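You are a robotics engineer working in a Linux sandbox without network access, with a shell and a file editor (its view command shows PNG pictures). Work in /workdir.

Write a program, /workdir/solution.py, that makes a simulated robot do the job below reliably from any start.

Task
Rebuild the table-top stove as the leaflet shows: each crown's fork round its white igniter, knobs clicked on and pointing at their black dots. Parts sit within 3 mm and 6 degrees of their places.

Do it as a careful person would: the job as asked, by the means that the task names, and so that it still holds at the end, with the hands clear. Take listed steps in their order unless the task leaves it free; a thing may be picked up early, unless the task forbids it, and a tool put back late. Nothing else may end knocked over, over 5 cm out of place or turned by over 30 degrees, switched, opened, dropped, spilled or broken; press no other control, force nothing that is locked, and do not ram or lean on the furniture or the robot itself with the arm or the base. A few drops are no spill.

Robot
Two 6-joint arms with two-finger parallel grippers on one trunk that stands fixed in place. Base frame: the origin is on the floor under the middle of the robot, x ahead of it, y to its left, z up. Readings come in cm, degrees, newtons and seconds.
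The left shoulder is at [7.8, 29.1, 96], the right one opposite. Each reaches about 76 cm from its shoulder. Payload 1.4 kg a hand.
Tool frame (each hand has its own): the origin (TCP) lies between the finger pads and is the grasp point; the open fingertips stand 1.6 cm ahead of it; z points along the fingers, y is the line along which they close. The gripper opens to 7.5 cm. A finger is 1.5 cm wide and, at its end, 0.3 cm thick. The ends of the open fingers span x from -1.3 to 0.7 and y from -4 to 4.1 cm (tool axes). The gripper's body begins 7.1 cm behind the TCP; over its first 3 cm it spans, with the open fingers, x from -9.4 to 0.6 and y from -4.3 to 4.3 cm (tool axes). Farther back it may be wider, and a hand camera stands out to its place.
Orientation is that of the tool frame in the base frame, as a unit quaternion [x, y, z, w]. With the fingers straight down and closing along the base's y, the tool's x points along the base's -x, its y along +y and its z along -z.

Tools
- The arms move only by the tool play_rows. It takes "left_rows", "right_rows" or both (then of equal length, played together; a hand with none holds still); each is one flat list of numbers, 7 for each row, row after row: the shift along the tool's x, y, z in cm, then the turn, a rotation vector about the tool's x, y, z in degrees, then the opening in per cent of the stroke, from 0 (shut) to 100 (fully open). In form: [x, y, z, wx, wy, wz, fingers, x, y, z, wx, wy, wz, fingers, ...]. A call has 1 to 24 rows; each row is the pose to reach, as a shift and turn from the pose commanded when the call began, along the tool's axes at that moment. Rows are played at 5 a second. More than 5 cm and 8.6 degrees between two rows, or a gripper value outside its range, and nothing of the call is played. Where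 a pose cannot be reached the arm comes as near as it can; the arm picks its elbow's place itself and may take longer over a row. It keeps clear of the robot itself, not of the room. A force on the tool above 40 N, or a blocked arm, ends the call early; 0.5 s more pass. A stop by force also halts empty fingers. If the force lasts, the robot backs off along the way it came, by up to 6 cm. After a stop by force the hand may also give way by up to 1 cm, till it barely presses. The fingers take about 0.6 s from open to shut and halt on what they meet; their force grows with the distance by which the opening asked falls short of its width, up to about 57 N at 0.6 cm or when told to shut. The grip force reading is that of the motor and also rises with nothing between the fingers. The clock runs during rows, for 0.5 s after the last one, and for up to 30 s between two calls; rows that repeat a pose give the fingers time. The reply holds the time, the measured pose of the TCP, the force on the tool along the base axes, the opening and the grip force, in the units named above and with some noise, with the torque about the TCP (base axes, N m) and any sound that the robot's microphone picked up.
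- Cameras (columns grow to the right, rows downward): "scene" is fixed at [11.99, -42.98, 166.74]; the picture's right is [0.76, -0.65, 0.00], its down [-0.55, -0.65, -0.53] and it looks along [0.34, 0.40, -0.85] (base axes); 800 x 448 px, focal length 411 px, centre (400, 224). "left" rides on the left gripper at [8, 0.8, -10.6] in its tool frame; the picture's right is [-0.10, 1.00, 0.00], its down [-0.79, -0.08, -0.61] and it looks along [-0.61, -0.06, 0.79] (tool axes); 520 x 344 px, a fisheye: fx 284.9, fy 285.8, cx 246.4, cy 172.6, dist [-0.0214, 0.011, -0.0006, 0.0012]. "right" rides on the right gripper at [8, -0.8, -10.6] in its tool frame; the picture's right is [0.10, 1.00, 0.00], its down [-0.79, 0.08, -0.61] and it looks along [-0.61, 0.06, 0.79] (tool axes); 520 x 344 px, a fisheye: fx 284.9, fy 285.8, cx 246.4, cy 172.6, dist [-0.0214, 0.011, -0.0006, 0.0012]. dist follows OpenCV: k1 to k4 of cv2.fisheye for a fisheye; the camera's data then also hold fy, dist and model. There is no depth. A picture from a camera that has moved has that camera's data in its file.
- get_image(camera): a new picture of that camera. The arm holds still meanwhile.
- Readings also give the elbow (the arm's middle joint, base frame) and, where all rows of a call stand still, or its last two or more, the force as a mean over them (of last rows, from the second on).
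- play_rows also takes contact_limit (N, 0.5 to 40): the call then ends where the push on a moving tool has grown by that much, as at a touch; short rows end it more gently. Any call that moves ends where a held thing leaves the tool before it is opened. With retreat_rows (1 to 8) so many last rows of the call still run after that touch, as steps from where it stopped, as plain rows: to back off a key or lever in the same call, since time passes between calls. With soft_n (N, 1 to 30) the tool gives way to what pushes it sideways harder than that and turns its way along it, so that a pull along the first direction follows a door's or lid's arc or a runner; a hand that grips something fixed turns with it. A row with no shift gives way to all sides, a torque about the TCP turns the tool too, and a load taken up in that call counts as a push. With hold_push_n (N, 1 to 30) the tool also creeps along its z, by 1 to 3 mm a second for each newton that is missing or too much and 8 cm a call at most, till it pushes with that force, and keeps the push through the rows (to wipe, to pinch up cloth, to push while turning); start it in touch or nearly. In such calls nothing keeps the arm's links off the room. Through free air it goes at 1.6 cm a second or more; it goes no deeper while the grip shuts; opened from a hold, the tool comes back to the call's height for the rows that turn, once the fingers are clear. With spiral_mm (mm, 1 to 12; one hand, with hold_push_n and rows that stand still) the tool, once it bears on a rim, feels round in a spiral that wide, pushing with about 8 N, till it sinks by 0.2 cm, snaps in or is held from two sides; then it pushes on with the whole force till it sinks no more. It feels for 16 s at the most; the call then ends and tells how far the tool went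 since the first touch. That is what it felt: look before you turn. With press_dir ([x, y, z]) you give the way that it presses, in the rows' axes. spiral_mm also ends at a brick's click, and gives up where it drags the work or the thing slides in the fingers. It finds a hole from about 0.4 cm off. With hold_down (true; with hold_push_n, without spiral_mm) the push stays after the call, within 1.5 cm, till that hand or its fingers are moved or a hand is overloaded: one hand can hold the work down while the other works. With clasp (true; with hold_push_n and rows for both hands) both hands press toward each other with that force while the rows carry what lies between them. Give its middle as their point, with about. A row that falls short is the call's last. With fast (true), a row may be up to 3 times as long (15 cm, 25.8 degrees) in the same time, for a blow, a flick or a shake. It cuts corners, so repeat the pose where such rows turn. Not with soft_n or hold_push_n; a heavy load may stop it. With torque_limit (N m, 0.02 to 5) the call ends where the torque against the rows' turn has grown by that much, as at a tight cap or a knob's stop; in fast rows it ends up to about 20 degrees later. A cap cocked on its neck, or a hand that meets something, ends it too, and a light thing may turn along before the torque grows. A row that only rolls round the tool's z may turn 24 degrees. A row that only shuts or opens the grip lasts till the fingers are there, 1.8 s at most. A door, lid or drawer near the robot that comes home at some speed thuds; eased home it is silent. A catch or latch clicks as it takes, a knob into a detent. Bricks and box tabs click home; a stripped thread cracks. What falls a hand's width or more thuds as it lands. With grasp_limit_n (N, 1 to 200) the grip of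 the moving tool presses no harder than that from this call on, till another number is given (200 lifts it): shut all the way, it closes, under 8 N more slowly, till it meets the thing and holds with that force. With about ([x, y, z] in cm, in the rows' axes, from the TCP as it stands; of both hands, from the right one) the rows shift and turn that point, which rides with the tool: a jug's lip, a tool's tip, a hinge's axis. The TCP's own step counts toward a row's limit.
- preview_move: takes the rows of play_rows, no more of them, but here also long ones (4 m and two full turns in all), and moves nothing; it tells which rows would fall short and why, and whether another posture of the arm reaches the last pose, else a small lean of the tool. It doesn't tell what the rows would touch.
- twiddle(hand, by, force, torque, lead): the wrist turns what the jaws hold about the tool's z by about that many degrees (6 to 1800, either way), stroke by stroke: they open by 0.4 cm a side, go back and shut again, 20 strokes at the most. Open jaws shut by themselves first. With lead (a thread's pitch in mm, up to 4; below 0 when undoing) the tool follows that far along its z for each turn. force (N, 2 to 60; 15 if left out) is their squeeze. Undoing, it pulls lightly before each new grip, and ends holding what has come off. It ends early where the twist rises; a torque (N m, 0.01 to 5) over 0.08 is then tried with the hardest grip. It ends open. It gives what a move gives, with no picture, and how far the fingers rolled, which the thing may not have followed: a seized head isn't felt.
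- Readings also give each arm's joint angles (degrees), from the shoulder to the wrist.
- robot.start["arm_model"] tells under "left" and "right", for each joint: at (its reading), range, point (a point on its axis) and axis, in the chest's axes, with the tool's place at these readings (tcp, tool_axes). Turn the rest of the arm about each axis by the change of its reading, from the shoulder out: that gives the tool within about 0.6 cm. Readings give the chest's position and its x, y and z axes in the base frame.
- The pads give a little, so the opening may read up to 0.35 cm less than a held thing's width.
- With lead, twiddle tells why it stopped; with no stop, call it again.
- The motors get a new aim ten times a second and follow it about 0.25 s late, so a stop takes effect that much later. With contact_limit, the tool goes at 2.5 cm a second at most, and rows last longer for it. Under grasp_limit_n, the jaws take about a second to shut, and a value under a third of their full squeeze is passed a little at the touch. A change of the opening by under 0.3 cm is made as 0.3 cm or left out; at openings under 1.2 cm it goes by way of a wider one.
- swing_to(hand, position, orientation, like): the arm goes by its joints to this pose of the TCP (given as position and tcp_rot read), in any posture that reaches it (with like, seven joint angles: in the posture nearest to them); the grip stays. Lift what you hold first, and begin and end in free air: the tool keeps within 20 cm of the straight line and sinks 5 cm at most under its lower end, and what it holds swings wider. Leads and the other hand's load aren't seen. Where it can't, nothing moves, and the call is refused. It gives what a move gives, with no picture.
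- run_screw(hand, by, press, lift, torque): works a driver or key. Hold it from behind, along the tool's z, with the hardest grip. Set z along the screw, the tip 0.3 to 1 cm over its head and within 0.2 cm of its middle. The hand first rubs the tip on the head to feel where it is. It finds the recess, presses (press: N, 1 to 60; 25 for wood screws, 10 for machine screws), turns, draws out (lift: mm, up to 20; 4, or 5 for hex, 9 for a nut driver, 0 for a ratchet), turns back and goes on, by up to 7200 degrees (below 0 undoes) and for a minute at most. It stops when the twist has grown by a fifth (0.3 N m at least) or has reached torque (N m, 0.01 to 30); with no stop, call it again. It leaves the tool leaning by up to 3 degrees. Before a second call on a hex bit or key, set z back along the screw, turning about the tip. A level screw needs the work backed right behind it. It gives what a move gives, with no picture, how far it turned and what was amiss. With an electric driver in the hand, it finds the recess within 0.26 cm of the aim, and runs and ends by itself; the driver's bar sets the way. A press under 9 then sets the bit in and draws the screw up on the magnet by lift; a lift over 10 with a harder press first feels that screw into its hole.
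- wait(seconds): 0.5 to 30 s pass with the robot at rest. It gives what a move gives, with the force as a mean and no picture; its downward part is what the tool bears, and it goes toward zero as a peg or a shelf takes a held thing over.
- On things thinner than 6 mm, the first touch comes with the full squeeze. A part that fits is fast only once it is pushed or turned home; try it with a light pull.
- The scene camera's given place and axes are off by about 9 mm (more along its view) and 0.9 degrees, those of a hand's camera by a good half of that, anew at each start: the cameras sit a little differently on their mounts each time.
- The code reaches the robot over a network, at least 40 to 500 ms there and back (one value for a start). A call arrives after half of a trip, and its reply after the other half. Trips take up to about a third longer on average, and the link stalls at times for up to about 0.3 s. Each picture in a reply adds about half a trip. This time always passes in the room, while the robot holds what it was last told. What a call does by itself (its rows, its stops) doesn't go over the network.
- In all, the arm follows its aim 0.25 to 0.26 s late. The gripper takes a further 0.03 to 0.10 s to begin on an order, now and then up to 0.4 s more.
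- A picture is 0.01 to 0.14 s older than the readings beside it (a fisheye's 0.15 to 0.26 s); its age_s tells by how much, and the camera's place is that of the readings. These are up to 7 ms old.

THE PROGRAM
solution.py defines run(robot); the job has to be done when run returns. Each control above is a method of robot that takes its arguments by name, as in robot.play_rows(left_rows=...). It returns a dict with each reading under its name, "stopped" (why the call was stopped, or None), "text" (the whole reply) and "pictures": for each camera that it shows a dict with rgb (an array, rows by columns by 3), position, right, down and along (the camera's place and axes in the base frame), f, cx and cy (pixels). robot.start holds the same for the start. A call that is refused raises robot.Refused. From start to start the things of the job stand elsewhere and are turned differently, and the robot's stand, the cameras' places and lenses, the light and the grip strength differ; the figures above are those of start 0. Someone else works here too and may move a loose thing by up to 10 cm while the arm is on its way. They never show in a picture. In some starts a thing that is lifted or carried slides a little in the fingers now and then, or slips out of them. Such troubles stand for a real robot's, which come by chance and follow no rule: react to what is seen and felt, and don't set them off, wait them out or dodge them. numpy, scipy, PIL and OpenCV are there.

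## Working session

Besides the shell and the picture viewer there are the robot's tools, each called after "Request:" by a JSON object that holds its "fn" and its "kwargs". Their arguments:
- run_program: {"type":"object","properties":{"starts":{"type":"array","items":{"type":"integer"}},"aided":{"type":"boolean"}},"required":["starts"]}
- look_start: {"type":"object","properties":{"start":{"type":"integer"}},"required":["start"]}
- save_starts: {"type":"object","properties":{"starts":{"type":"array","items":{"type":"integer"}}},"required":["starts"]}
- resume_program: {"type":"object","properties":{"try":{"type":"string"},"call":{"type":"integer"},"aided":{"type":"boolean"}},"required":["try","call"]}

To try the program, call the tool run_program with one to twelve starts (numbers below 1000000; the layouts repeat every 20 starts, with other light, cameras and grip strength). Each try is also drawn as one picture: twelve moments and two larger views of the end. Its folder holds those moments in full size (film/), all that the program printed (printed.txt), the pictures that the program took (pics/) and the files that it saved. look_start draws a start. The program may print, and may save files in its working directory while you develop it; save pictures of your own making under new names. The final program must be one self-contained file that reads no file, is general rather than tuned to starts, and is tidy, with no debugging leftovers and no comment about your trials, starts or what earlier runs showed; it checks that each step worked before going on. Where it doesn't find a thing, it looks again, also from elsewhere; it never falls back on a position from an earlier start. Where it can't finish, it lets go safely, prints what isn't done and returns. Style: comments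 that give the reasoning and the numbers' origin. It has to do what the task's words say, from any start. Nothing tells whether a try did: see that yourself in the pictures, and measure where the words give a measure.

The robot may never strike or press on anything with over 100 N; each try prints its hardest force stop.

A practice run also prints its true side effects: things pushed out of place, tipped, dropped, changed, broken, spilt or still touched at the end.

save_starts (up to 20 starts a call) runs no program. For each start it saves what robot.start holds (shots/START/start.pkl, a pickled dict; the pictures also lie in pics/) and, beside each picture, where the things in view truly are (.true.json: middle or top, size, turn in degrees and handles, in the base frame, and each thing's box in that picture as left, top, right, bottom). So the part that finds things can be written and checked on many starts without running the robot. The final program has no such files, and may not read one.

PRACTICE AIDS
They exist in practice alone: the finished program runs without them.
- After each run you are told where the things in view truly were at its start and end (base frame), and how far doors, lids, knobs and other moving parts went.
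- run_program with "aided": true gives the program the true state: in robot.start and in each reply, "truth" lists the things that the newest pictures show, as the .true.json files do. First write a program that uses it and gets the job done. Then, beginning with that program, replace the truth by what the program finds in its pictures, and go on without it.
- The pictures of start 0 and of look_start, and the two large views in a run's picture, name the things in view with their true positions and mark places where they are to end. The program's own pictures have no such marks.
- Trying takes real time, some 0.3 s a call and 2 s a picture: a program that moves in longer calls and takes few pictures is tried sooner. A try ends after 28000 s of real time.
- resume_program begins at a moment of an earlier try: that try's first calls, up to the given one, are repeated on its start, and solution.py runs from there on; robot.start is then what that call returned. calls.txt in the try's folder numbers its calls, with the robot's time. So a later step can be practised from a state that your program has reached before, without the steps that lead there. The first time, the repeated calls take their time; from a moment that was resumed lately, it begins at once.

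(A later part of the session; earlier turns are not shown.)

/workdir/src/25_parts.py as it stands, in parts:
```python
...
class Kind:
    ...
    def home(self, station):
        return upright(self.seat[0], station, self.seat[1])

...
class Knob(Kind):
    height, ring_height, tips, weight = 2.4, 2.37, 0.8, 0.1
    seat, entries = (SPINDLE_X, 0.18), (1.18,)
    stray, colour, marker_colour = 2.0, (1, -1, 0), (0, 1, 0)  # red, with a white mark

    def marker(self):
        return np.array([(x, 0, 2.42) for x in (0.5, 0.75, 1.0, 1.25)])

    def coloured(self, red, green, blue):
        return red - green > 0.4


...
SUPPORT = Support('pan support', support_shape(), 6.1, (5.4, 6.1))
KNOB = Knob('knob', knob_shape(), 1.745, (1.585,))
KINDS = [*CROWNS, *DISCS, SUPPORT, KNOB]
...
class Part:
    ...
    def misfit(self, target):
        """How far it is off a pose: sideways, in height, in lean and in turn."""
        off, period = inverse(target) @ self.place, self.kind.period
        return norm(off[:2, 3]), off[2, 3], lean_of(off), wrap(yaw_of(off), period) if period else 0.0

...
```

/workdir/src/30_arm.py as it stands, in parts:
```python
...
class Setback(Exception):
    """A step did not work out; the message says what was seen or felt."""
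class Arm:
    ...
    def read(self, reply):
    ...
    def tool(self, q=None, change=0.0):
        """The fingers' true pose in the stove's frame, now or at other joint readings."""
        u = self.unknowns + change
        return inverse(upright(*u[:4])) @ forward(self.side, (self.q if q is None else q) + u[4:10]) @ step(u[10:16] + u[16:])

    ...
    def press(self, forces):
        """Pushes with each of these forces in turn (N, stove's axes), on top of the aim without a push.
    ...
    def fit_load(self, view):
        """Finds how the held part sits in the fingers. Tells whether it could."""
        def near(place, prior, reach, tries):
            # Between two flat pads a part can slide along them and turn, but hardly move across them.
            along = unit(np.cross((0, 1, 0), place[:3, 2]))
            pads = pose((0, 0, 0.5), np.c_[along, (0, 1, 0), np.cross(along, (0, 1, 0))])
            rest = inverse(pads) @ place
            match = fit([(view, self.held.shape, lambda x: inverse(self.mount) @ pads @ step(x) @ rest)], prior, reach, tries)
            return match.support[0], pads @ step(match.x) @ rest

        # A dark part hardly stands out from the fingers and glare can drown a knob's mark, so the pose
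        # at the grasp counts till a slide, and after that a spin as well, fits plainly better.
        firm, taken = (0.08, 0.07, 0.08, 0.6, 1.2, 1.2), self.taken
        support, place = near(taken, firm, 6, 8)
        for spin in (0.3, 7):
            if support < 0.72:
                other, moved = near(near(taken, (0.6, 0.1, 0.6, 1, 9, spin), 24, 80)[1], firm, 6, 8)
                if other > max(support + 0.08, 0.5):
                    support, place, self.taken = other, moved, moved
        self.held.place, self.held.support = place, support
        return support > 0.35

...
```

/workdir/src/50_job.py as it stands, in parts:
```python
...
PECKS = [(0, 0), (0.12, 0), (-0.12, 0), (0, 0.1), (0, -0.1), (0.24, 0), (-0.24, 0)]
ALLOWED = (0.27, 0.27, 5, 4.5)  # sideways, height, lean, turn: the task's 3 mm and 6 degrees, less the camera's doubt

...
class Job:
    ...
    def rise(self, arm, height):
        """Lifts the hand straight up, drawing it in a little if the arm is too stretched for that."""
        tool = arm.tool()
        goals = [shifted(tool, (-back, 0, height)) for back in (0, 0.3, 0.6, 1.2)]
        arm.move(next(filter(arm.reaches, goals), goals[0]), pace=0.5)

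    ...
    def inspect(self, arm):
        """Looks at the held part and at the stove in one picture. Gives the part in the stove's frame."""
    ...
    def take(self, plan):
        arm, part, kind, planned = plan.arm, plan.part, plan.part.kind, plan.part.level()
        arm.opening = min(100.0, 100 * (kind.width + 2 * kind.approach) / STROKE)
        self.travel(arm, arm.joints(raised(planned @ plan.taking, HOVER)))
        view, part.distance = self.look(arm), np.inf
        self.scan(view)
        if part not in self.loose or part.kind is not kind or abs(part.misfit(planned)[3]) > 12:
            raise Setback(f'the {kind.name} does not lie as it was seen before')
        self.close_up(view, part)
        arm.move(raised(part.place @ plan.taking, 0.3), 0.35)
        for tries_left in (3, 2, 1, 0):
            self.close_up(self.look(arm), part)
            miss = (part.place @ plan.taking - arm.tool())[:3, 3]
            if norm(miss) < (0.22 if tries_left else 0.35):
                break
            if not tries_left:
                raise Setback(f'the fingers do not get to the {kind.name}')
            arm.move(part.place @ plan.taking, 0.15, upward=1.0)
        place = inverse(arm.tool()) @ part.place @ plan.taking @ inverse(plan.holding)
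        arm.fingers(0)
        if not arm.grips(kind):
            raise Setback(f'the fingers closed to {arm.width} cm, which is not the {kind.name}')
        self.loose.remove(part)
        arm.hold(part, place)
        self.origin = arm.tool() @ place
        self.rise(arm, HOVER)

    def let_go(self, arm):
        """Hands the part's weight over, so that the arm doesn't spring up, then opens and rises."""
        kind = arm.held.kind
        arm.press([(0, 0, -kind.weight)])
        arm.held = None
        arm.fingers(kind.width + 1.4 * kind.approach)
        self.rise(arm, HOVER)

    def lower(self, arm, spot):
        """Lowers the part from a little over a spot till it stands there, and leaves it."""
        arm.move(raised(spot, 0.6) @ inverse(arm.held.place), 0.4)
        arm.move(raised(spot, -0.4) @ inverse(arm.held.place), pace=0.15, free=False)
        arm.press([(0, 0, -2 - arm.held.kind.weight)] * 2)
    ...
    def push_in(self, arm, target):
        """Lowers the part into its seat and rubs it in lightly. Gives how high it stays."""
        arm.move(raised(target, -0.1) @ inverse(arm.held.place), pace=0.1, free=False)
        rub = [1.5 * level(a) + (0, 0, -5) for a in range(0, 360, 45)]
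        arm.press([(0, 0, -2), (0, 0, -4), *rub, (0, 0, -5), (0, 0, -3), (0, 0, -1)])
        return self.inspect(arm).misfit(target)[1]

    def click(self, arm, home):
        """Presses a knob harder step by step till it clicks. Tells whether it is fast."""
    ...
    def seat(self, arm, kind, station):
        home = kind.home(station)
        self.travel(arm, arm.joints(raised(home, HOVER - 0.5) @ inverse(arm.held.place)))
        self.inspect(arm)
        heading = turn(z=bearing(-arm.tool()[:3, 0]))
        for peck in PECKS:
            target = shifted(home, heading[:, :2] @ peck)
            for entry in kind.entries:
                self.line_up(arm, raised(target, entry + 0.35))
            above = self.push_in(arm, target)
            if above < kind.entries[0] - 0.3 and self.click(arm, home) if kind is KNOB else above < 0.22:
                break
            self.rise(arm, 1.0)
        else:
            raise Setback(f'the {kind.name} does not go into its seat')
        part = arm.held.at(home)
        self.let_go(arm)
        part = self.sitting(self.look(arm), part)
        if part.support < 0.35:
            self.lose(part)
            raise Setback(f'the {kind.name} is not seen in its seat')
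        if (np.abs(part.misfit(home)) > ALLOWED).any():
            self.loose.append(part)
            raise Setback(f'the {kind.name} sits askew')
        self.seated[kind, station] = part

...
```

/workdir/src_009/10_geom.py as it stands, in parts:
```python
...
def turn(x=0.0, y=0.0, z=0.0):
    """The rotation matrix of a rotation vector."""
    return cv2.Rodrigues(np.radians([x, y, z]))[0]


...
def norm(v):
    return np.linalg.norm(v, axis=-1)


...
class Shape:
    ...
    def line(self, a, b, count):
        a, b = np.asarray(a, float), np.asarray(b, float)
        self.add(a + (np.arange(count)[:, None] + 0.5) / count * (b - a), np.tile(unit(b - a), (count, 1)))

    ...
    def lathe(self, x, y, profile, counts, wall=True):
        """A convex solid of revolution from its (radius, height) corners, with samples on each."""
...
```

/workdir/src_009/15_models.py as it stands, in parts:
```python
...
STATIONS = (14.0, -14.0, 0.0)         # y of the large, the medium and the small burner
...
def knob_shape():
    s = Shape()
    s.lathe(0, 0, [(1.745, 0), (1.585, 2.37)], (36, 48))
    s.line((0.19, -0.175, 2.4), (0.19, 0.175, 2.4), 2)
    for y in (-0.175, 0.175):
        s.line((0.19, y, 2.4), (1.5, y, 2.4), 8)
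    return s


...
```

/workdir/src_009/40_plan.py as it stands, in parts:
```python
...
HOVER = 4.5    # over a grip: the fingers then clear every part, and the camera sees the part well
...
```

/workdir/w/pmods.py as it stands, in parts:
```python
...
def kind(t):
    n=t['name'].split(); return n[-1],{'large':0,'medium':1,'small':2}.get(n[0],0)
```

```bash
cd /workdir && python - <<'EOF'
def sub(f, a, b):
    s=open(f).read(); assert s.count(a)==1, (f,a,s.count(a)); open(f,'w').write(s.replace(a,b))
sub('src/15_models.py','''    s.lathe(0, 0, [(1.745, 0), (1.585, 2.37)], (36, 48))
    s.line((0.19, -0.175, 2.4), (0.19, 0.175, 2.4), 2)
    for y in (-0.175, 0.175):
        s.line((0.19, y, 2.4), (1.5, y, 2.4), 8)
''','''    s.lathe(0, 0, [(1.745, 0), (1.615, 2.34)], (36, 48))
    # The mark stands proud of the rim; seen from the side, 0.2 mm of its height look like a degree of turn.
    s.line((0.17, -0.175, 2.475), (0.17, 0.175, 2.475), 2)
    for y in (-0.175, 0.175):
        s.line((0.17, y, 2.475), (1.45, y, 2.475), 8)
''')
sub('src/25_parts.py',"2.4, 2.37, 0.8, 0.1","2.4, 2.34, 0.8, 0.1")
sub('src/25_parts.py',"(x, 0, 2.42) for x","(x, 0, 2.475) for x")
sub('src/25_parts.py',"1.745, (1.585,))","1.745, (1.615,))")
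sub('src/30_arm.py',"(0.08, 0.07, 0.08, 0.6, 1.2, 1.2), self.taken","(0.08, 0.07, 0.08, 0.6, 1.2, 1.8), self.taken")
f='src/50_job.py'
sub(f,'''        self.origin = arm.tool() @ place
        self.rise(arm, HOVER)
''','''        self.origin = arm.tool() @ place
        if kind is KNOB and any(norm((self.origin - kind.home(y))[:3, 3]) < 0.6 for y in STATIONS):
            self.pull_off(arm)
        self.rise(arm, HOVER)

    def pull_off(self, arm):
        """Pulls a knob off its spindle, harder step by step, so that the arm springs up no more than it must."""
        height = arm.tool()[2, 3]
        for force in range(4, 32, 3):
            arm.press([(0, 0, force)] * 2)
            if arm.tool()[2, 3] - height > 1.5 + 0.05 * force:  # the links bend by 0.5 mm for each N
                return
        arm.press([(0, 0, f) for f in range(28, -1, -4)])
        raise Setback('the knob does not come off')
''')
sub(f,'''            if above < kind.entries[0] - 0.3 and self.click(arm, home) if kind is KNOB else above < 0.22:
                break
''','''            aside, above, lean, turned = self.push_in(arm, target).misfit(home)
            if kind is not KNOB and above < 0.22:
                break
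            # A knob clicks on at any turn and is fast from then on, so its turn has to be right by now.
            if kind is KNOB and above < kind.entries[0] - 0.3 and (arm.clicked or abs(turned) < 2.5) and self.click(arm, home):
                break
''')
sub(f,"            above = self.push_in(arm, target)\n","")
sub(f,"rubs it in lightly. Gives how high it stays.","rubs it in lightly. Gives the part as it sits then.")
sub(f,"        return self.inspect(arm).misfit(target)[1]\n","        return self.inspect(arm)\n")
sub(f,"ALLOWED = (0.27, 0.27, 5, 4.5)","ALLOWED = (0.27, 0.27, 5, 5)")
EOF
./mk.sh
```

```text
(no output)
```

Request:
{"fn": "run_program", "kwargs": {"starts": [1,3,4,5,6,8,9,10,12,13,14,15], "aided": true}}

```text
start 1: the program ran to its end; ended at 826 s after 569 calls; force stops 3, the hardest at 49 N; side effects: none; picture: runs/013_start1/film.png
truly, at the start (base frame, cm): table-top stove middle [59.4, -7.3, 77.4], turned -89.0 degrees; large burner crown middle [42.5, 4.7, 74.8], turned -159.0 degrees; large burner disc middle [50.6, -34.6, 74.6], turned -106.0 degrees; pan support middle [68.2, 23.4, 76.1], turned 81.0 degrees; small burner crown middle [41.3, -13.0, 74.8], turned -21.0 degrees; small burner disc middle [59.2, -39.7, 74.6], turned -156.0 degrees; pan support middle [78.6, -38.4, 76.1], turned 13.0 degrees; medium burner crown middle [41.9, -4.9, 74.8], turned 89.0 degrees; medium burner disc middle [42.0, -35.7, 74.6], turned -15.0 degrees; pan support middle [47.3, 30.1, 76.1], turned 18.0 degrees; red stove knob middle [42.1, 14.9, 75.2], turned 57.0 degrees; red stove knob middle [41.1, -21.3, 75.2], turned -104.0 degrees; red stove knob middle [39.7, -28.4, 75.2], turned 61.0 degrees
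truly, at the end (base frame, cm): 
.5].
c340 Setback: the left arm cannot reach [ 2.8 14.5  7.5].
c354 Setback: the left arm cannot reach [ 2.9 14.8  7.5].
c371 STOP stopped in row 6 (right hand): the held thing left the tool; the commanded pose is now the measured one
c371 Setback: the right arm was stopped: stopped in row 6 (right hand): the held thing left the tool; the commanded pose is now the measured one.
c401 Setback: the fingers do not get to the medium disc.
c422 Setback: the fingers do not get to the medium disc.
c443 Setback: the fingers do not get to the medium disc.
c464 Setback: the fingers do not get to the medium disc.
c485 Setback: the fingers do not get to the medium disc.
c509 Setback: the fingers do not get to the medium disc.
c533 Setback: the fingers do not get to the medium disc.
c542 Setback: the medium disc is not where it was.
c550 Setback: the medium disc is not where it was.
c566 STOP stopped in row 1 (right hand): the force on the tool passed its limit at 42 N (the readings are from after the stop); the commanded pose is now the measured one
c566 Setback: the right arm was stopped: stopped in row 1 (right hand): the force on the tool passed its limit at 42 N (the readings are from after the stop); the commanded pose is now the measured one.
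c568 STOP stopped in row 6 (right hand): the force on the tool passed its limit at 40 N (the readings are from after the stop); the commanded pose is now the measured one
c568 Setback: the right arm was stopped: stopped in row 6 (right hand): the force on the tool passed its limit at 40 N (the readings are from after the stop); the commanded pose is now the measured one.
c569 STOP stopped in row 8 (right hand): the force on the tool passed its limit at 49 N (the readings are from after the stop); the commanded pose is now the measured one
c569 Giving up: the right arm was stopped: stopped in row 8 (right hand): the force on the tool passed its limit at 49 N (the readings are from after the stop); the commanded pose is now the measured one.
c569 Not done: the large disc of the large burner.
c569 Not done: the medium disc of the medium burner.
c569 Not done: the small disc of the small burner.
c569 Not done: the pan support of the large burner.
c569 Not done: the pan support of the medium burner.
c569 Not done: the pan support of the small burner.
c569 Not done: the knob of the large burner.
c569 Not done: the knob of the medium burner.
c569 Not done: the knob of the small burner.
calls 569 pics 128 robot time 826.4 real 1260

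start 3: the program ran to its end; ended at 1551 s after 896 calls; force stops 0; side effects: none; picture: runs/013_start3/film.png
truly, at the start (base frame, cm): table-top stove middle [60.4, -1.8, 77.4], turned -89.0 degrees; large burner crown middle [42.4, 9.5, 74.8], turned -60.0 degrees; large burner disc middle [51.9, -31.4, 74.6], turned -87.0 degrees; pan support middle [70.6, 28.4, 76.1], turned -1.0 degrees; small burner crown middle [40.0, -7.4, 74.8], turned -81.0 degrees; small burner disc middle [52.7, -41.1, 74.6], turned 74.0 degrees; pan support middle [66.7, -33.6, 76.1], turned 125.0 degrees; medium burner crown middle [41.2, 0.4, 74.8], turned 93.0 degrees; medium burner disc middle [40.3, -36.7, 74.6], turned -139.0 degrees; pan support middle [54.3, 31.9, 76.1], turned -89.0 degrees; red stove knob middle [40.5, 23.7, 75.2], turned -21.0 degrees; red stove knob middle [40.4, -15.7, 75.2], turned -118.0 degrees; red stove knob middle [44.6, -29.1, 75.2], turned -179.0 degrees
truly, at the end (base frame, cm): table-top stove middle [60.4, -1.8, 77.4], turned -89.0 degrees; large burner crown middle [62.5, 12.3, 80.2], turned -90.0 degrees; large burner disc middle [63.1, 12.3, 81.0], turned -87.0 degrees; pan support middle [70.6, 28.4, 76.1], turned -1.0 degrees; small burner crown middle [62.8, -1.8, 80.2], turned -89.0 degrees; small burner disc middle [55.2, -42.6, 74.6], turned 71.0 degrees; pan support middle [68.6, -34.4, 76.1], turned 130.0 degrees; medium burner crown middle [63.0, -15.8, 80.2], turned -88.0 degrees; medium burner disc middle [63.7, -15.8, 81.0], turned -140.0 degrees; pan support middle [54.3, 33.3, 76.1], turned -86.0 degrees; red stove knob middle [52.5, 12.0, 80.2], turned -88.0 degrees; red stove knob middle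 [52.8, -2.0, 80.2], turned -88.0 degrees; red stove knob middle [53.0, -16.0, 80.2], turned -89.0 degrees
c201 Setback: the right arm cannot reach [2.3 0.2 7.4].
c218 Setback: the right arm cannot reach [2.3 0.5 7.3].
c236 Setback: the right arm cannot reach [2.3 0.2 7.3].
c253 Setback: the right arm cannot reach [2.4 0.4 7.4].
c276 Setback: the right arm cannot reach [2.6 0.3 7.4].
c294 Setback: the right arm cannot reach [2.4 0.2 7.3].
c313 Setback: the right arm cannot reach [2.3 0.4 7.3].
c331 Setback: the right arm cannot reach [2.5 0.4 7.4].
c347 Setback: the right arm cannot reach [2.4 0.3 7.3].
c367 Setback: the right arm cannot reach [2.4 0.3 7.4].
c387 Setback: the right arm cannot reach [2.4 0.3 7.3].
c406 Setback: the right arm cannot reach [2.3 0.3 7.3].
c424 Setback: the left arm cannot reach [-0.7 10.2  8.2].
c440 Setback: the left arm cannot reach [-0.6 10.4  8.4].
c457 Setback: the left arm cannot reach [-0.6 10.2  8.3].
c474 Setback: the left arm cannot reach [-0.8 10.3  8.2].
c490 Setback: the left arm cannot reach [-0.9 10.2  8.3].
c504 Setback: the left arm cannot reach [-0.9 10.3  8.4].
c523 Setback: the left arm cannot reach [-0.7 10.4  8.3].
c537 Setback: the left arm cannot reach [-0.9 10.3  8.5].
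c558 Setback: the left arm cannot reach [-0.7 10.4  8.3].
c576 Setback: the left arm cannot reach [-0.8 10.3  8.2].
c590 Setback: the left arm cannot reach [-0.9 10.2  8.4].
c606 Setback: the left arm cannot reach [-0.7 10.4  8.4].
c624 Setback: the right arm cannot reach [ -0.7 -10.3   8.2].
c638 Setback: the right arm cannot reach [ -0.8 -10.2   8.4].
c652 Setback: the right arm cannot reach [ -0.8 -10.2   8.4].
c669 Setback: the right arm cannot reach [ -0.7 -10.3   8.3].
c685 Setback: the right arm cannot reach [ -0.7 -10.2   8.4].
c701 Setback: the right arm cannot reach [ -0.9 -10.3   8.2].
c715 Setback: the right arm cannot reach [ -0.8 -10.1   8.4].
c729 Setback: the right arm cannot reach [ -0.8 -10.1   8.4].
c745 Setback: the right arm cannot reach [ -0.7 -10.2   8.4].
c759 Setback: the right arm cannot reach [ -0.9 -10.2   8.4].
c780 Setback: the right arm cannot reach [ -0.8 -10.3   8.3].
c804 Setback: the right arm cannot reach [ -0.8 -10.2   8.1].
c896 Not done: the small disc of the small burner.
c896 Not done: the pan support of the large burner.
c896 Not done: the pan support of the medium burner.
c896 Not done: the pan support of the small burner.
calls 896 pics 185 robot time 1550.9 real 2397

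start 4: the program ran to its end; ended at 879 s after 559 calls; force stops 0; side effects: none; picture: runs/013_start4/film.png
truly, at the start (base frame, cm): table-top stove middle [55.8, 0.1, 77.4], turned -90.0 degrees; large burner crown middle [38.3, 9.5, 74.8], turned -167.0 degrees; large burner disc middle [46.1, -28.2, 74.6], turned 109.0 degrees; pan support middle [70.4, 32.9, 76.1], turned 97.0 degrees; small burner crown middle [39.3, -9.0, 74.8], turned -143.0 degrees; small burner disc middle [54.4, -35.6, 74.6], turned 166.0 degrees; pan support middle [72.4, -35.0, 76.1], turned -35.0 degrees; medium burner crown middle [38.7, 1.0, 74.8], turned 91.0 degrees; medium burner disc middle [40.3, -38.5, 74.6], turned 156.0 degrees; pan support middle [41.3, 35.6, 76.1], turned -155.0 degrees; red stove knob middle [40.5, 23.0, 75.2], turned 34.0 degrees; red stove knob middle [35.7, -16.7, 75.2], turned -101.0 degrees; red stove knob middle [36.6, -30.3, 75.2], turned 143.0 degrees
truly, at the end (base frame, cm): table-top stove middle [55.8, 0.1, 77.4], turned -90.0 degrees; large burner crown middle [58.3, 14.1, 80.2], turned -90.0 degrees; large burner disc middle [58.9, 14.1, 81.0], turned 109.0 degrees; pan support middle [70.4, 32.9, 76.1], turned 97.0 degrees; small burner crown middle [58.2, 0.0, 80.2], turned -90.0 degrees; small burner disc middle [58.3, -36.7, 74.6], turned 175.0 degrees; pan support middle [58.8, -13.8, 80.9], turned -90.0 degrees; medium burner crown middle [58.1, -13.9, 80.2], turned -90.0 degrees; medium burner disc middle [58.6, -13.9, 81.0], turned 156.0 degrees; pan support middle [58.9, 14.0, 80.9], turned 180.0 degrees; red stove knob middle [48.2, 14.1, 80.2], turned -89.0 degrees; red stove knob middle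 [48.2, 0.1, 80.2], turned -90.0 degrees; red stove knob middle [48.1, -13.9, 80.2], turned -91.0 degrees
c139 Setback: the fingers do not get to the large disc.
c240 Setback: the right arm cannot reach [2.6 0.1 7.5].
c256 Setback: the right arm cannot reach [2.4 0.1 7.5].
c274 Setback: the right arm cannot reach [2.5 0.2 7.5].
c293 Setback: the right arm cannot reach [2.6 0.1 7.5].
c312 STOP stopped in row 7 (right hand): the held thing left the tool; the commanded pose is now the measured one
c312 Setback: the right arm was stopped: stopped in row 7 (right hand): the held thing left the tool; the commanded pose is now the measured one.
c325 Setback: the right arm cannot reach [2.4 0.2 7.5].
c340 Setback: the right arm cannot reach [2.3 0.2 7.5].
c354 Setback: the right arm cannot reach [2.2 0.2 7.5].
c368 Setback: the right arm cannot reach [2.3 0.2 7.5].
c386 Setback: the right arm cannot reach [2.6 0.1 7.5].
c404 Setback: the right arm cannot reach [2.5 0.1 7.5].
c418 Setback: the right arm cannot reach [2.3 0.2 7.5].
c559 Not done: the small disc of the small burner.
c559 Not done: the pan support of the small burner.
calls 559 pics 134 robot time 878.6 real 1563

start 5: the program ran to its end; ended at 1008 s after 642 calls; force stops 0; side effects: none; picture: runs/013_start5/film.png
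truly, at the start (base frame, cm): table-top stove middle [60.8, -8.6, 77.4], turned -90.0 degrees; large burner crown middle [42.9, 3.0, 74.8], turned -163.0 degrees; large burner disc middle [54.5, -36.2, 74.6], turned -111.0 degrees; pan support middle [71.4, 24.7, 76.1], turned 158.0 degrees; small burner crown middle [42.0, -12.9, 74.8], turned -25.0 degrees; small burner disc middle [58.4, -45.1, 74.6], turned 25.0 degrees; pan support middle [71.7, -40.8, 76.1], turned 50.0 degrees; medium burner crown middle [41.4, -5.5, 74.8], turned 89.0 degrees; medium burner disc middle [43.4, -36.7, 74.6], turned -167.0 degrees; pan support middle [51.0, 26.3, 76.1], turned 129.0 degrees; red stove knob middle [44.9, 12.6, 75.2], turned 180.0 degrees; red stove knob middle [40.2, -20.6, 75.2], turned -118.0 degrees; red stove knob middle [40.8, -28.0, 75.2], turned -40.0 degrees
truly, at the end (base frame, cm): table-top stove middle [60.8, -8.6, 77.4], turned -90.0 degrees; large burner crown middle [63.3, 5.4, 80.2], turned -91.0 degrees; large burner disc middle [45.4, -15.2, 74.6], turned -53.0 degrees; pan support middle [71.4, 24.7, 76.1], turned 158.0 degrees; small burner crown middle [63.2, -8.5, 80.2], turned -90.0 degrees; small burner disc middle [61.2, -46.8, 74.6], turned 27.0 degrees; pan support middle [63.8, -22.5, 80.9], turned 0.0 degrees; medium burner crown middle [63.1, -22.6, 80.2], turned -90.0 degrees; medium burner disc middle [63.7, -22.6, 81.0], turned -167.0 degrees; pan support middle [51.0, 26.3, 76.1], turned 129.0 degrees; red stove knob middle [53.3, 5.5, 80.2], turned -91.0 degrees; red stove knob middle [53.2, -8.5, 80.2], turned -90.0 degrees; red stove knob middle [53.1, -22.5, 80.2], turned -90.0 degrees
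c143 Setback: the left arm cannot reach [ 3.4 14.7  7.3].
c160 Setback: the left arm cannot reach [ 3.3 14.5  7.4].
c176 Setback: the left arm cannot reach [ 3.2 14.8  7.3].
c194 Setback: the left arm cannot reach [ 3.3 14.7  7.3].
c213 Setback: the left arm cannot reach [ 3.3 14.7  7.3].
c229 Setback: the left arm cannot reach [ 3.2 14.6  7.3].
c246 Setback: the left arm cannot reach [ 3.1 14.6  7.3].
c263 Setback: the left arm cannot reach [ 3.  14.5  7.5].
c281 Setback: the left arm cannot reach [ 2.9 14.8  7.4].
c300 Setback: the left arm cannot reach [ 3.1 14.6  7.4].
c314 Setback: the left arm cannot reach [ 3.  14.8  7.6].
c356 Setback: the right arm cannot reach [2.4 0.2 7.4].
c370 Setback: the right arm cannot reach [2.3 0.4 7.5].
c387 Setback: the right arm cannot reach [2.5 0.3 7.5].
c405 Setback: the right arm cannot reach [2.5 0.2 7.5].
c423 Setback: the right arm cannot reach [2.5 0.3 7.4].
c442 Setback: the right arm cannot reach [2.6 0.3 7.4].
c458 Setback: the right arm cannot reach [2.4 0.3 7.4].
c472 Setback: the small disc is not where it was.
c483 Setback: the right arm cannot reach [2.5 0.2 7.4].
c497 Setback: the small disc is not where it was.
c507 Setback: the right arm cannot reach [2.2 0.4 7.4].
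c529 Setback: the right arm cannot reach [2.4 0.3 7.4].
c642 Not done: the large disc of the large burner.
c642 Not done: the small disc of the small burner.
c642 Not done: the pan support of the large burner.
c642 Not done: the pan support of the small burner.
calls 642 pics 143 robot time 1008.1 real 1653

start 6: the program ran to its end; ended at 1609 s after 984 calls; force stops 0; side effects: none; picture: runs/013_start6/film.png
truly, at the start (base frame, cm): table-top stove middle [56.3, -0.7, 77.4], turned -91.0 degrees; large burner crown middle [39.3, 8.0, 74.8], turned 156.0 degrees; large burner disc middle [52.7, -31.7, 74.6], turned -58.0 degrees; pan support middle [66.4, 32.4, 76.1], turned -89.0 degrees; small burner crown middle [33.3, -7.5, 74.8], turned 150.0 degrees; small burner disc middle [35.3, -32.2, 74.6], turned 123.0 degrees; pan support middle [69.6, -33.0, 76.1], turned 37.0 degrees; medium burner crown middle [37.8, -0.7, 74.8], turned 90.0 degrees; medium burner disc middle [42.7, -37.6, 74.6], turned -102.0 degrees; pan support middle [45.5, 34.5, 76.1], turned -177.0 degrees; red stove knob middle [37.7, 19.0, 75.2], turned 77.0 degrees; red stove knob middle [41.6, -6.4, 75.2], turned 179.0 degrees; red stove knob middle [35.1, -25.1, 75.2], turned 163.0 degrees
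truly, at the end (base frame, cm): table-top stove middle [56.3, -0.7, 77.4], turned -91.0 degrees; large burner crown middle [58.9, 13.3, 80.2], turned -91.0 degrees; large burner disc middle [59.5, 13.3, 81.0], turned -58.0 degrees; pan support middle [66.4, 32.4, 76.1], turned -89.0 degrees; small burner crown middle [58.6, -0.8, 80.2], turned -91.0 degrees; small burner disc middle [59.2, -0.8, 81.0], turned 122.0 degrees; pan support middle [60.9, -33.0, 76.1], turned 36.0 degrees; medium burner crown middle [58.5, -14.8, 80.2], turned -90.0 degrees; medium burner disc middle [59.0, -14.8, 81.0], turned -102.0 degrees; pan support middle [45.9, 35.8, 76.1], turned 178.0 degrees; red stove knob middle [48.8, 13.3, 80.2], turned -91.0 degrees; red stove knob middle [48.7, -0.7, 80.2], turned -91.0 degrees; red stove knob middle [48.6, -14.7, 80.2], turned -92.0 degrees
annot reach [-0.8 10.3  8.5].
c446 Setback: the left arm cannot reach [-0.8 10.4  8.2].
c464 Setback: the left arm cannot reach [-0.8 10.3  8.2].
c478 Setback: the left arm cannot reach [-0.8 10.3  8.4].
c492 Setback: the left arm cannot reach [-0.8 10.2  8.5].
c506 Setback: the left arm cannot reach [-0.9 10.4  8.4].
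c520 Setback: the left arm cannot reach [-0.9 10.3  8.5].
c531 Setback: the pan support does not lie as it was seen before.
c535 Setback: the pan support does not lie as it was seen before.
c550 Setback: the right arm cannot reach [ -0.6 -10.4   8.5].
c566 Setback: the right arm cannot reach [ -0.6 -10.4   8.3].
c583 Setback: the right arm cannot reach [ -0.6 -10.4   8.1].
c599 Setback: the right arm cannot reach [ -0.5 -10.4   8.4].
c615 Setback: the right arm cannot reach [ -0.6 -10.4   8.3].
c632 STOP stopped in row 7 (right hand): the held thing left the tool; the commanded pose is now the measured one
c632 Setback: the right arm was stopped: stopped in row 7 (right hand): the held thing left the tool; the commanded pose is now the measured one.
c647 Setback: the right arm cannot reach [ -0.5 -10.4   8.4].
c663 Setback: the right arm cannot reach [ -0.6 -10.4   8.4].
c680 Setback: the right arm cannot reach [ -0.6 -10.4   8.3].
c694 Setback: the right arm cannot reach [ -0.7 -10.3   8.4].
c710 Setback: the right arm cannot reach [-0.7  3.7  8.2].
c727 Setback: the right arm cannot reach [-0.7  3.8  8.3].
c744 STOP stopped in row 9 (right hand): the held thing left the tool; the commanded pose is now the measured one
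c744 Setback: the right arm was stopped: stopped in row 9 (right hand): the held thing left the tool; the commanded pose is now the measured one.
c757 Setback: the right arm cannot reach [-0.8  3.7  8.1].
c773 Setback: the right arm cannot reach [-0.7  3.7  8.3].
c789 Setback: the right arm cannot reach [-0.8  3.8  8.2].
c803 Setback: the right arm cannot reach [-0.8  3.8  8.5].
c817 Setback: the right arm cannot reach [-0.8  3.7  8.4].
c833 Setback: the right arm cannot reach [-0.6  3.7  8.3].
c851 Setback: the right arm cannot reach [-0.7  3.6  8.4].
c865 Setback: the right arm cannot reach [-0.7  3.9  8.3].
c881 Setback: the right arm cannot reach [-0.7  3.7  8.4].
c892 Setback: the knob does not lie as it was seen before.
c984 Not done: the pan support of the large burner.
c984 Not done: the pan support of the medium burner.
c984 Not done: the pan support of the small burner.
calls 984 pics 213 robot time 1609.0 real 2706

start 8: the program ran to its end; ended at 1190 s after 756 calls; force stops 0; side effects: none; picture: runs/013_start8/film.png
truly, at the start (base frame, cm): table-top stove middle [60.0, -1.0, 77.4], turned -90.0 degrees; large burner crown middle [42.2, 11.0, 74.8], turned 135.0 degrees; large burner disc middle [48.8, -27.8, 74.6], turned -85.0 degrees; pan support middle [63.3, 31.8, 76.1], turned -135.0 degrees; small burner crown middle [41.3, -8.8, 74.8], turned -53.0 degrees; small burner disc middle [54.0, -36.7, 74.6], turned 24.0 degrees; pan support middle [66.3, -33.0, 76.1], turned -160.0 degrees; medium burner crown middle [41.8, -1.5, 74.8], turned 90.0 degrees; medium burner disc middle [39.0, -37.0, 74.6], turned -133.0 degrees; pan support middle [44.7, 33.8, 76.1], turned 92.0 degrees; red stove knob middle [41.4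, 20.9, 75.2], turned -16.0 degrees; red stove knob middle [40.1, -15.6, 75.2], turned -105.0 degrees; red stove knob middle [40.6, -26.5, 75.2], turned -67.0 degrees
truly, at the end (base frame, cm): table-top stove middle [60.0, -1.0, 77.4], turned -90.0 degrees; large burner crown middle [62.4, 13.1, 80.2], turned -90.0 degrees; large burner disc middle [63.0, 13.1, 81.0], turned -84.0 degrees; pan support middle [63.0, 13.1, 80.9], turned -180.0 degrees; small burner crown middle [62.4, -0.9, 80.2], turned -89.0 degrees; small burner disc middle [57.0, -37.5, 74.6], turned 29.0 degrees; pan support middle [67.6, -33.4, 76.1], turned -159.0 degrees; medium burner crown middle [62.5, -15.0, 80.2], turned -89.0 degrees; medium burner disc middle [63.1, -15.0, 81.0], turned -132.0 degrees; pan support middle [44.7, 33.8, 76.1], turned 92.0 degrees; red stove knob middle [52.4, 13.0, 80.2], turned -90.0 degrees; red stove knob middle [52.4, -1.0, 80.2], turned -90.0 degrees; red stove knob middle [52.4, -15.0, 80.2], turned -89.0 degrees
c262 Setback: the right arm cannot reach [2.4 0.3 7.3].
c281 Setback: the right arm cannot reach [2.4 0.2 7.3].
c295 Setback: the right arm cannot reach [2.4 0.1 7.5].
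c312 Setback: the right arm cannot reach [2.5 0.2 7.4].
c328 Setback: the right arm cannot reach [2.4 0.1 7.4].
c342 Setback: the right arm cannot reach [2.5 0.1 7.6].
c357 Setback: the right arm cannot reach [2.6 0.1 7.5].
c371 Setback: the right arm cannot reach [2.4 0.1 7.5].
c387 Setback: the right arm cannot reach [2.4 0.  7.3].
c403 STOP stopped in row 6 (right hand): the held thing left the tool; the commanded pose is now the measured one
c403 Setback: the right arm was stopped: stopped in row 6 (right hand): the held thing left the tool; the commanded pose is now the measured one.
c416 Setback: the right arm cannot reach [2.4 0.1 7.3].
c434 Setback: the right arm cannot reach [2.3 0.1 7.4].
c474 Setback: the right arm cannot reach [ -0.8 -10.3   8.3].
c493 STOP stopped in row 8 (right hand): the held thing left the tool; the commanded pose is now the measured one
c493 Setback: the right arm was stopped: stopped in row 8 (right hand): the held thing left the tool; the commanded pose is now the measured one.
c506 Setback: the right arm cannot reach [ -0.8 -10.2   8.2].
c520 Setback: the right arm cannot reach [ -0.9 -10.1   8.3].
c537 Setback: the right arm cannot reach [ -0.7 -10.3   8.2].
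c551 Setback: the right arm cannot reach [ -0.7 -10.3   8.5].
c567 Setback: the right arm cannot reach [ -0.8 -10.2   8.2].
c586 Setback: the right arm cannot reach [ -0.7 -10.4   8.3].
c605 Setback: the right arm cannot reach [ -0.7 -10.3   8.3].
c621 Setback: the right arm cannot reach [ -0.7 -10.2   8.4].
c638 Setback: the right arm cannot reach [ -0.7 -10.2   8.1].
c652 Setback: the right arm cannot reach [ -0.8 -10.4   8.4].
c756 Not done: the small disc of the small burner.
c756 Not done: the pan support of the medium burner.
c756 Not done: the pan support of the small burner.
calls 756 pics 167 robot time 1189.5 real 1957

start 9: the program ran to its end; ended at 1227 s after 832 calls; force stops 0; side effects: none; picture: runs/013_start9/film.png
truly, at the start (base frame, cm): table-top stove middle [66.1, -12.0, 77.4], turned -91.0 degrees; large burner crown middle [47.2, -1.1, 74.8], turned -155.0 degrees; large burner disc middle [55.0, -41.5, 74.6], turned -66.0 degrees; pan support middle [71.1, 22.5, 76.1], turned -103.0 degrees; small burner crown middle [49.7, -21.7, 74.8], turned 139.0 degrees; small burner disc middle [56.2, -49.8, 74.6], turned 8.0 degrees; pan support middle [72.4, -44.5, 76.1], turned -21.0 degrees; medium burner crown middle [47.9, -11.2, 74.8], turned 178.0 degrees; medium burner disc middle [42.3, -47.3, 74.6], turned 69.0 degrees; pan support middle [51.8, 20.1, 76.1], turned -51.0 degrees; red stove knob middle [49.1, 7.4, 75.2], turned -51.0 degrees; red stove knob middle [42.2, -29.3, 75.2], turned 75.0 degrees; red stove knob middle [49.1, -33.4, 75.2], turned -47.0 degrees
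truly, at the end (base frame, cm): table-top stove middle [66.1, -12.0, 77.4], turned -91.0 degrees; large burner crown middle [68.7, 2.0, 80.2], turned -90.0 degrees; large burner disc middle [49.2, -19.9, 74.6], turned -36.0 degrees; pan support middle [71.1, 22.5, 76.1], turned -103.0 degrees; small burner crown middle [68.5, -12.1, 80.2], turned -90.0 degrees; small burner disc middle [59.4, -51.0, 74.6], turned 8.0 degrees; pan support middle [72.4, -44.5, 76.1], turned -21.0 degrees; medium burner crown middle [68.4, -26.0, 80.2], turned -91.0 degrees; medium burner disc middle [46.3, -49.4, 74.6], turned 71.0 degrees; pan support middle [51.8, 20.1, 76.1], turned -51.0 degrees; red stove knob middle [58.7, 2.1, 80.2], turned -92.0 degrees; red stove knob middle [58.5, -11.9, 80.2], turned -88.0 degrees; red stove knob middle [58.3, -25.9, 80.2], turned -90.0 degrees
c193 Setback: the left arm cannot reach [ 2.3 14.8  7.2].
c203 Setback: the large disc does not lie as it was seen before.
c213 Setback: the large disc does not lie as it was seen before.
c223 Setback: the large disc does not lie as it was seen before.
c233 Setback: the large disc does not lie as it was seen before.
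c243 Setback: the large disc does not lie as it was seen before.
c253 Setback: the large disc does not lie as it was seen before.
c263 Setback: the large disc does not lie as it was seen before.
c273 Setback: the large disc does not lie as it was seen before.
c283 Setback: the large disc is not where it was.
c293 Setback: the large disc does not lie as it was seen before.
c303 Setback: the right arm cannot reach [  2.4 -13.4   7.5].
c321 Setback: the right arm cannot reach [  2.6 -13.6   7.4].
c338 Setback: the right arm cannot reach [  2.6 -13.6   7.4].
c357 Setback: the right arm cannot reach [  2.3 -13.5   7.3].
c377 Setback: the right arm cannot reach [  2.6 -13.6   7.4].
c393 Setback: the right arm cannot reach [  2.5 -13.4   7.4].
c410 Setback: the right arm cannot reach [  2.5 -13.5   7.3].
c427 Setback: the right arm cannot reach [  2.6 -13.6   7.4].
c440 Setback: the medium disc is not where it was.
c452 Setback: the right arm cannot reach [  2.5 -13.4   7.4].
c472 Setback: the right arm cannot reach [  2.6 -13.5   7.3].
c488 Setback: the right arm cannot reach [  2.4 -13.5   7.3].
c498 Setback: the small disc does not lie as it was seen before.
c508 Setback: the right arm cannot reach [2.4 0.7 7.3].
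c525 Setback: the right arm cannot reach [2.5 0.5 7.5].
c543 Setback: the right arm cannot reach [2.5 0.5 7.3].
c561 Setback: the right arm cannot reach [2.3 0.5 7.3].
c580 Setback: the right arm cannot reach [2.6 0.6 7.4].
c594 Setback: the right arm cannot reach [2.3 0.6 7.5].
c613 Setback: the right arm cannot reach [2.6 0.5 7.3].
c627 Setback: the right arm cannot reach [2.4 0.6 7.5].
c645 Setback: the right arm cannot reach [2.4 0.5 7.3].
c663 Setback: the right arm cannot reach [2.6 0.5 7.3].
c687 Setback: the right arm cannot reach [2.5 0.6 7.3].
c832 Not done: the large disc of the large burner.
c832 Not done: the medium disc of the medium burner.
c832 Not done: the small disc of the small burner.
c832 Not done: the pan support of the large burner.
c832 Not done: the pan support of the medium burner.
c832 Not done: the pan support of the small burner.
calls 832 pics 179 robot time 1227.1 real 1829

start 10: the program ran to its end; ended at 1138 s after 706 calls; force stops 0; side effects: none; picture: runs/013_start10/film.png
truly, at the start (base frame, cm): table-top stove middle [61.2, -11.4, 77.4], turned -93.0 degrees; large burner crown middle [41.7, -1.5, 74.8], turned 147.0 degrees; large burner disc middle [47.7, -48.4, 74.6], turned 77.0 degrees; pan support middle [72.2, 21.6, 76.1], turned -88.0 degrees; small burner crown middle [43.5, -22.4, 74.8], turned -17.0 degrees; small burner disc middle [39.9, -44.4, 74.6], turned -98.0 degrees; pan support middle [66.0, -44.7, 76.1], turned -39.0 degrees; medium burner crown middle [42.2, -11.1, 74.8], turned 109.0 degrees; medium burner disc middle [51.0, -39.5, 74.6], turned -38.0 degrees; pan support middle [53.1, 23.0, 76.1], turned 6.0 degrees; red stove knob middle [44.8, 11.8, 75.2], turned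 -166.0 degrees; red stove knob middle [37.3, -28.9, 75.2], turned 169.0 degrees; red stove knob middle [44.4, -31.7, 75.2], turned -132.0 degrees
truly, at the end (base frame, cm): table-top stove middle [61.2, -11.4, 77.4], turned -93.0 degrees; large burner crown middle [64.2, 2.5, 80.2], turned -93.0 degrees; large burner disc middle [51.7, -50.0, 74.6], turned 82.0 degrees; pan support middle [72.2, 21.6, 76.1], turned -88.0 degrees; small burner crown middle [63.6, -11.4, 80.2], turned -92.0 degrees; small burner disc middle [43.4, -47.8, 74.6], turned -103.0 degrees; pan support middle [63.5, -25.5, 80.9], turned -93.0 degrees; medium burner crown middle [62.9, -25.4, 80.2], turned -92.0 degrees; medium burner disc middle [63.5, -25.5, 81.0], turned -38.0 degrees; pan support middle [53.1, 23.0, 76.1], turned 6.0 degrees; red stove knob middle [54.2, 3.0, 80.2], turned -93.0 degrees; red stove knob middle [53.6, -11.0, 80.2], turned -93.0 degrees; red stove knob middle [52.9, -25.0, 80.2], turned -93.0 degrees
c166 Setback: the right arm cannot reach [ 2.6 14.5  7.4].
c184 STOP stopped in row 6 (right hand): the held thing left the tool; the commanded pose is now the measured one
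c184 Setback: the right arm was stopped: stopped in row 6 (right hand): the held thing left the tool; the commanded pose is now the measured one.
c199 Setback: the right arm cannot reach [ 2.4 14.6  7.3].
c215 Setback: the right arm cannot reach [ 2.5 14.4  7.4].
c232 Setback: the right arm cannot reach [ 2.5 14.5  7.3].
c248 Setback: the right arm cannot reach [ 2.5 14.5  7.3].
c271 Setback: the right arm cannot reach [ 2.4 14.6  7.3].
c290 Setback: the right arm cannot reach [ 2.5 14.5  7.3].
c307 Setback: the right arm cannot reach [ 2.5 14.4  7.3].
c325 Setback: the right arm cannot reach [ 2.5 14.5  7.3].
c344 Setback: the right arm cannot reach [ 2.5 14.5  7.3].
c358 Setback: the right arm cannot reach [ 2.4 14.4  7.5].
c397 Setback: the right arm cannot reach [2.5 0.4 7.6].
c415 Setback: the right arm cannot reach [2.6 0.3 7.4].
c432 Setback: the right arm cannot reach [2.6 0.3 7.5].
c449 Setback: the right arm cannot reach [2.5 0.5 7.5].
c468 Setback: the right arm cannot reach [2.7 0.3 7.4].
c471 STOP stopped in row 6 (right hand): the held thing left the tool; the commanded pose is now the measured one
c471 Setback: the right arm was stopped: stopped in row 6 (right hand): the held thing left the tool; the commanded pose is now the measured one.
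c482 Setback: the right arm cannot reach [2.5 0.5 7.6].
c497 Setback: the right arm cannot reach [2.4 0.4 7.6].
c511 Setback: the right arm cannot reach [2.4 0.5 7.4].
c526 Setback: the right arm cannot reach [2.4 0.3 7.5].
c541 Setback: the right arm cannot reach [2.5 0.5 7.5].
c559 Setback: the right arm cannot reach [2.6 0.5 7.4].
c665 Setback: the knob does not lie as it was seen before.
c669 Setback: the knob does not lie as it was seen before.
c706 Not done: the large disc of the large burner.
c706 Not done: the small disc of the small burner.
c706 Not done: the pan support of the large burner.
c706 Not done: the pan support of the small burner.
calls 706 pics 155 robot time 1137.4 real 1772

start 12: the program ran to its end; ended at 1142 s after 750 calls; force stops 0; side effects: none; picture: runs/013_start12/film.png
truly, at the start (base frame, cm): table-top stove middle [65.0, 4.0, 77.4], turned -90.0 degrees; large burner crown middle [46.6, 15.0, 74.8], turned -25.0 degrees; large burner disc middle [47.6, -25.5, 74.6], turned -8.0 degrees; pan support middle [70.6, 36.0, 76.1], turned 142.0 degrees; small burner crown middle [49.0, -2.7, 74.8], turned -41.0 degrees; small burner disc middle [42.5, -33.7, 74.6], turned 23.0 degrees; pan support middle [70.4, -28.0, 76.1], turned -44.0 degrees; medium burner crown middle [48.6, 5.5, 74.8], turned 97.0 degrees; medium burner disc middle [50.8, -37.7, 74.6], turned 79.0 degrees; pan support middle [51.7, 36.6, 76.1], turned 126.0 degrees; red stove knob middle [48.8, 23.6, 75.2], turned 43.0 degrees; red stove knob middle [49.6, -10.6, 75.2], turned -121.0 degrees; red stove knob middle [45.7, -17.8, 75.2], turned -43.0 degrees
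truly, at the end (base frame, cm): table-top stove middle [65.0, 4.0, 77.4], turned -90.0 degrees; large burner crown middle [67.4, 18.0, 80.2], turned -91.0 degrees; large burner disc middle [68.1, 18.0, 81.0], turned -7.0 degrees; pan support middle [68.0, 18.0, 80.9], turned 89.0 degrees; small burner crown middle [67.4, 4.0, 80.2], turned -89.0 degrees; small burner disc middle [68.0, 4.1, 81.0], turned 24.0 degrees; pan support middle [73.4, -28.4, 76.1], turned -46.0 degrees; medium burner crown middle [67.5, -10.0, 80.2], turned -90.0 degrees; medium burner disc middle [68.1, -10.0, 81.0], turned 80.0 degrees; pan support middle [67.9, 4.0, 80.9], turned 90.0 degrees; red stove knob middle [57.4, 4.0, 80.2], turned -91.0 degrees; red stove knob middle [57.4, 18.0, 80.2], turned -90.0 degrees; red stove knob middle [57.4, -10.0, 80.2], turned -90.0 degrees
c32 STOP stopped in row 1 (left hand): the held thing left the tool; the commanded pose is now the measured one
c32 Setback: the left arm was stopped: stopped in row 1 (left hand): the held thing left the tool; the commanded pose is now the measured one.
c72 Setback: the medium crown does not lie as it was seen before.
c94 Setback: the medium crown does not lie as it was seen before.
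c201 Setback: the left arm cannot reach [ 2.5 14.4  7.5].
c218 Setback: the left arm cannot reach [ 2.7 14.4  7.5].
c238 Setback: the stove is not where it was.
c419 Setback: the right arm cannot reach [ -0.9 -10.2   8.2].
c438 Setback: the right arm cannot reach [ -0.8 -10.3   8.4].
c454 Setback: the right arm cannot reach [ -0.8 -10.2   8.2].
c472 Setback: the right arm cannot reach [ -0.8 -10.2   8.3].
c488 Setback: the right arm cannot reach [ -0.8 -10.2   8.3].
c505 Setback: the right arm cannot reach [ -0.9 -10.1   8.1].
c523 Setback: the right arm cannot reach [ -0.9 -10.1   8.2].
c537 Setback: the right arm cannot reach [ -0.9 -10.    8.2].
c555 Setback: the right arm cannot reach [ -0.7 -10.2   8.1].
c574 Setback: the right arm cannot reach [ -0.9 -10.2   8.3].
c590 Setback: the right arm cannot reach [ -0.9 -10.1   8.2].
c604 Setback: the right arm cannot reach [ -1.  -10.    8.1].
c750 Not done: the pan support of the medium burner.
calls 750 pics 181 robot time 1142.3 real 2072

start 13: the program ran to its end; ended at 697 s after 370 calls; force stops 0; side effects: th grate1 is still touched; picture: runs/013_start13/film.png
truly, at the start (base frame, cm): table-top stove middle [56.1, 9.5, 77.4], turned -89.0 degrees; large burner crown middle [37.6, 17.5, 74.8], turned 95.0 degrees; large burner disc middle [59.6, -21.2, 74.6], turned -91.0 degrees; pan support middle [65.8, 44.5, 76.1], turned 178.0 degrees; small burner crown middle [36.7, 1.0, 74.8], turned -30.0 degrees; small burner disc middle [41.2, -26.8, 74.6], turned 142.0 degrees; pan support middle [77.7, -27.8, 76.1], turned 152.0 degrees; medium burner crown middle [38.9, 9.1, 74.8], turned -147.0 degrees; medium burner disc middle [36.0, -19.7, 74.6], turned -95.0 degrees;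 pan support middle [43.1, 42.4, 76.1], turned -118.0 degrees; red stove knob middle [38.6, 29.3, 75.2], turned -83.0 degrees; red stove knob middle [36.7, -6.1, 75.2], turned -110.0 degrees; red stove knob middle [48.0, -19.9, 75.2], turned -63.0 degrees
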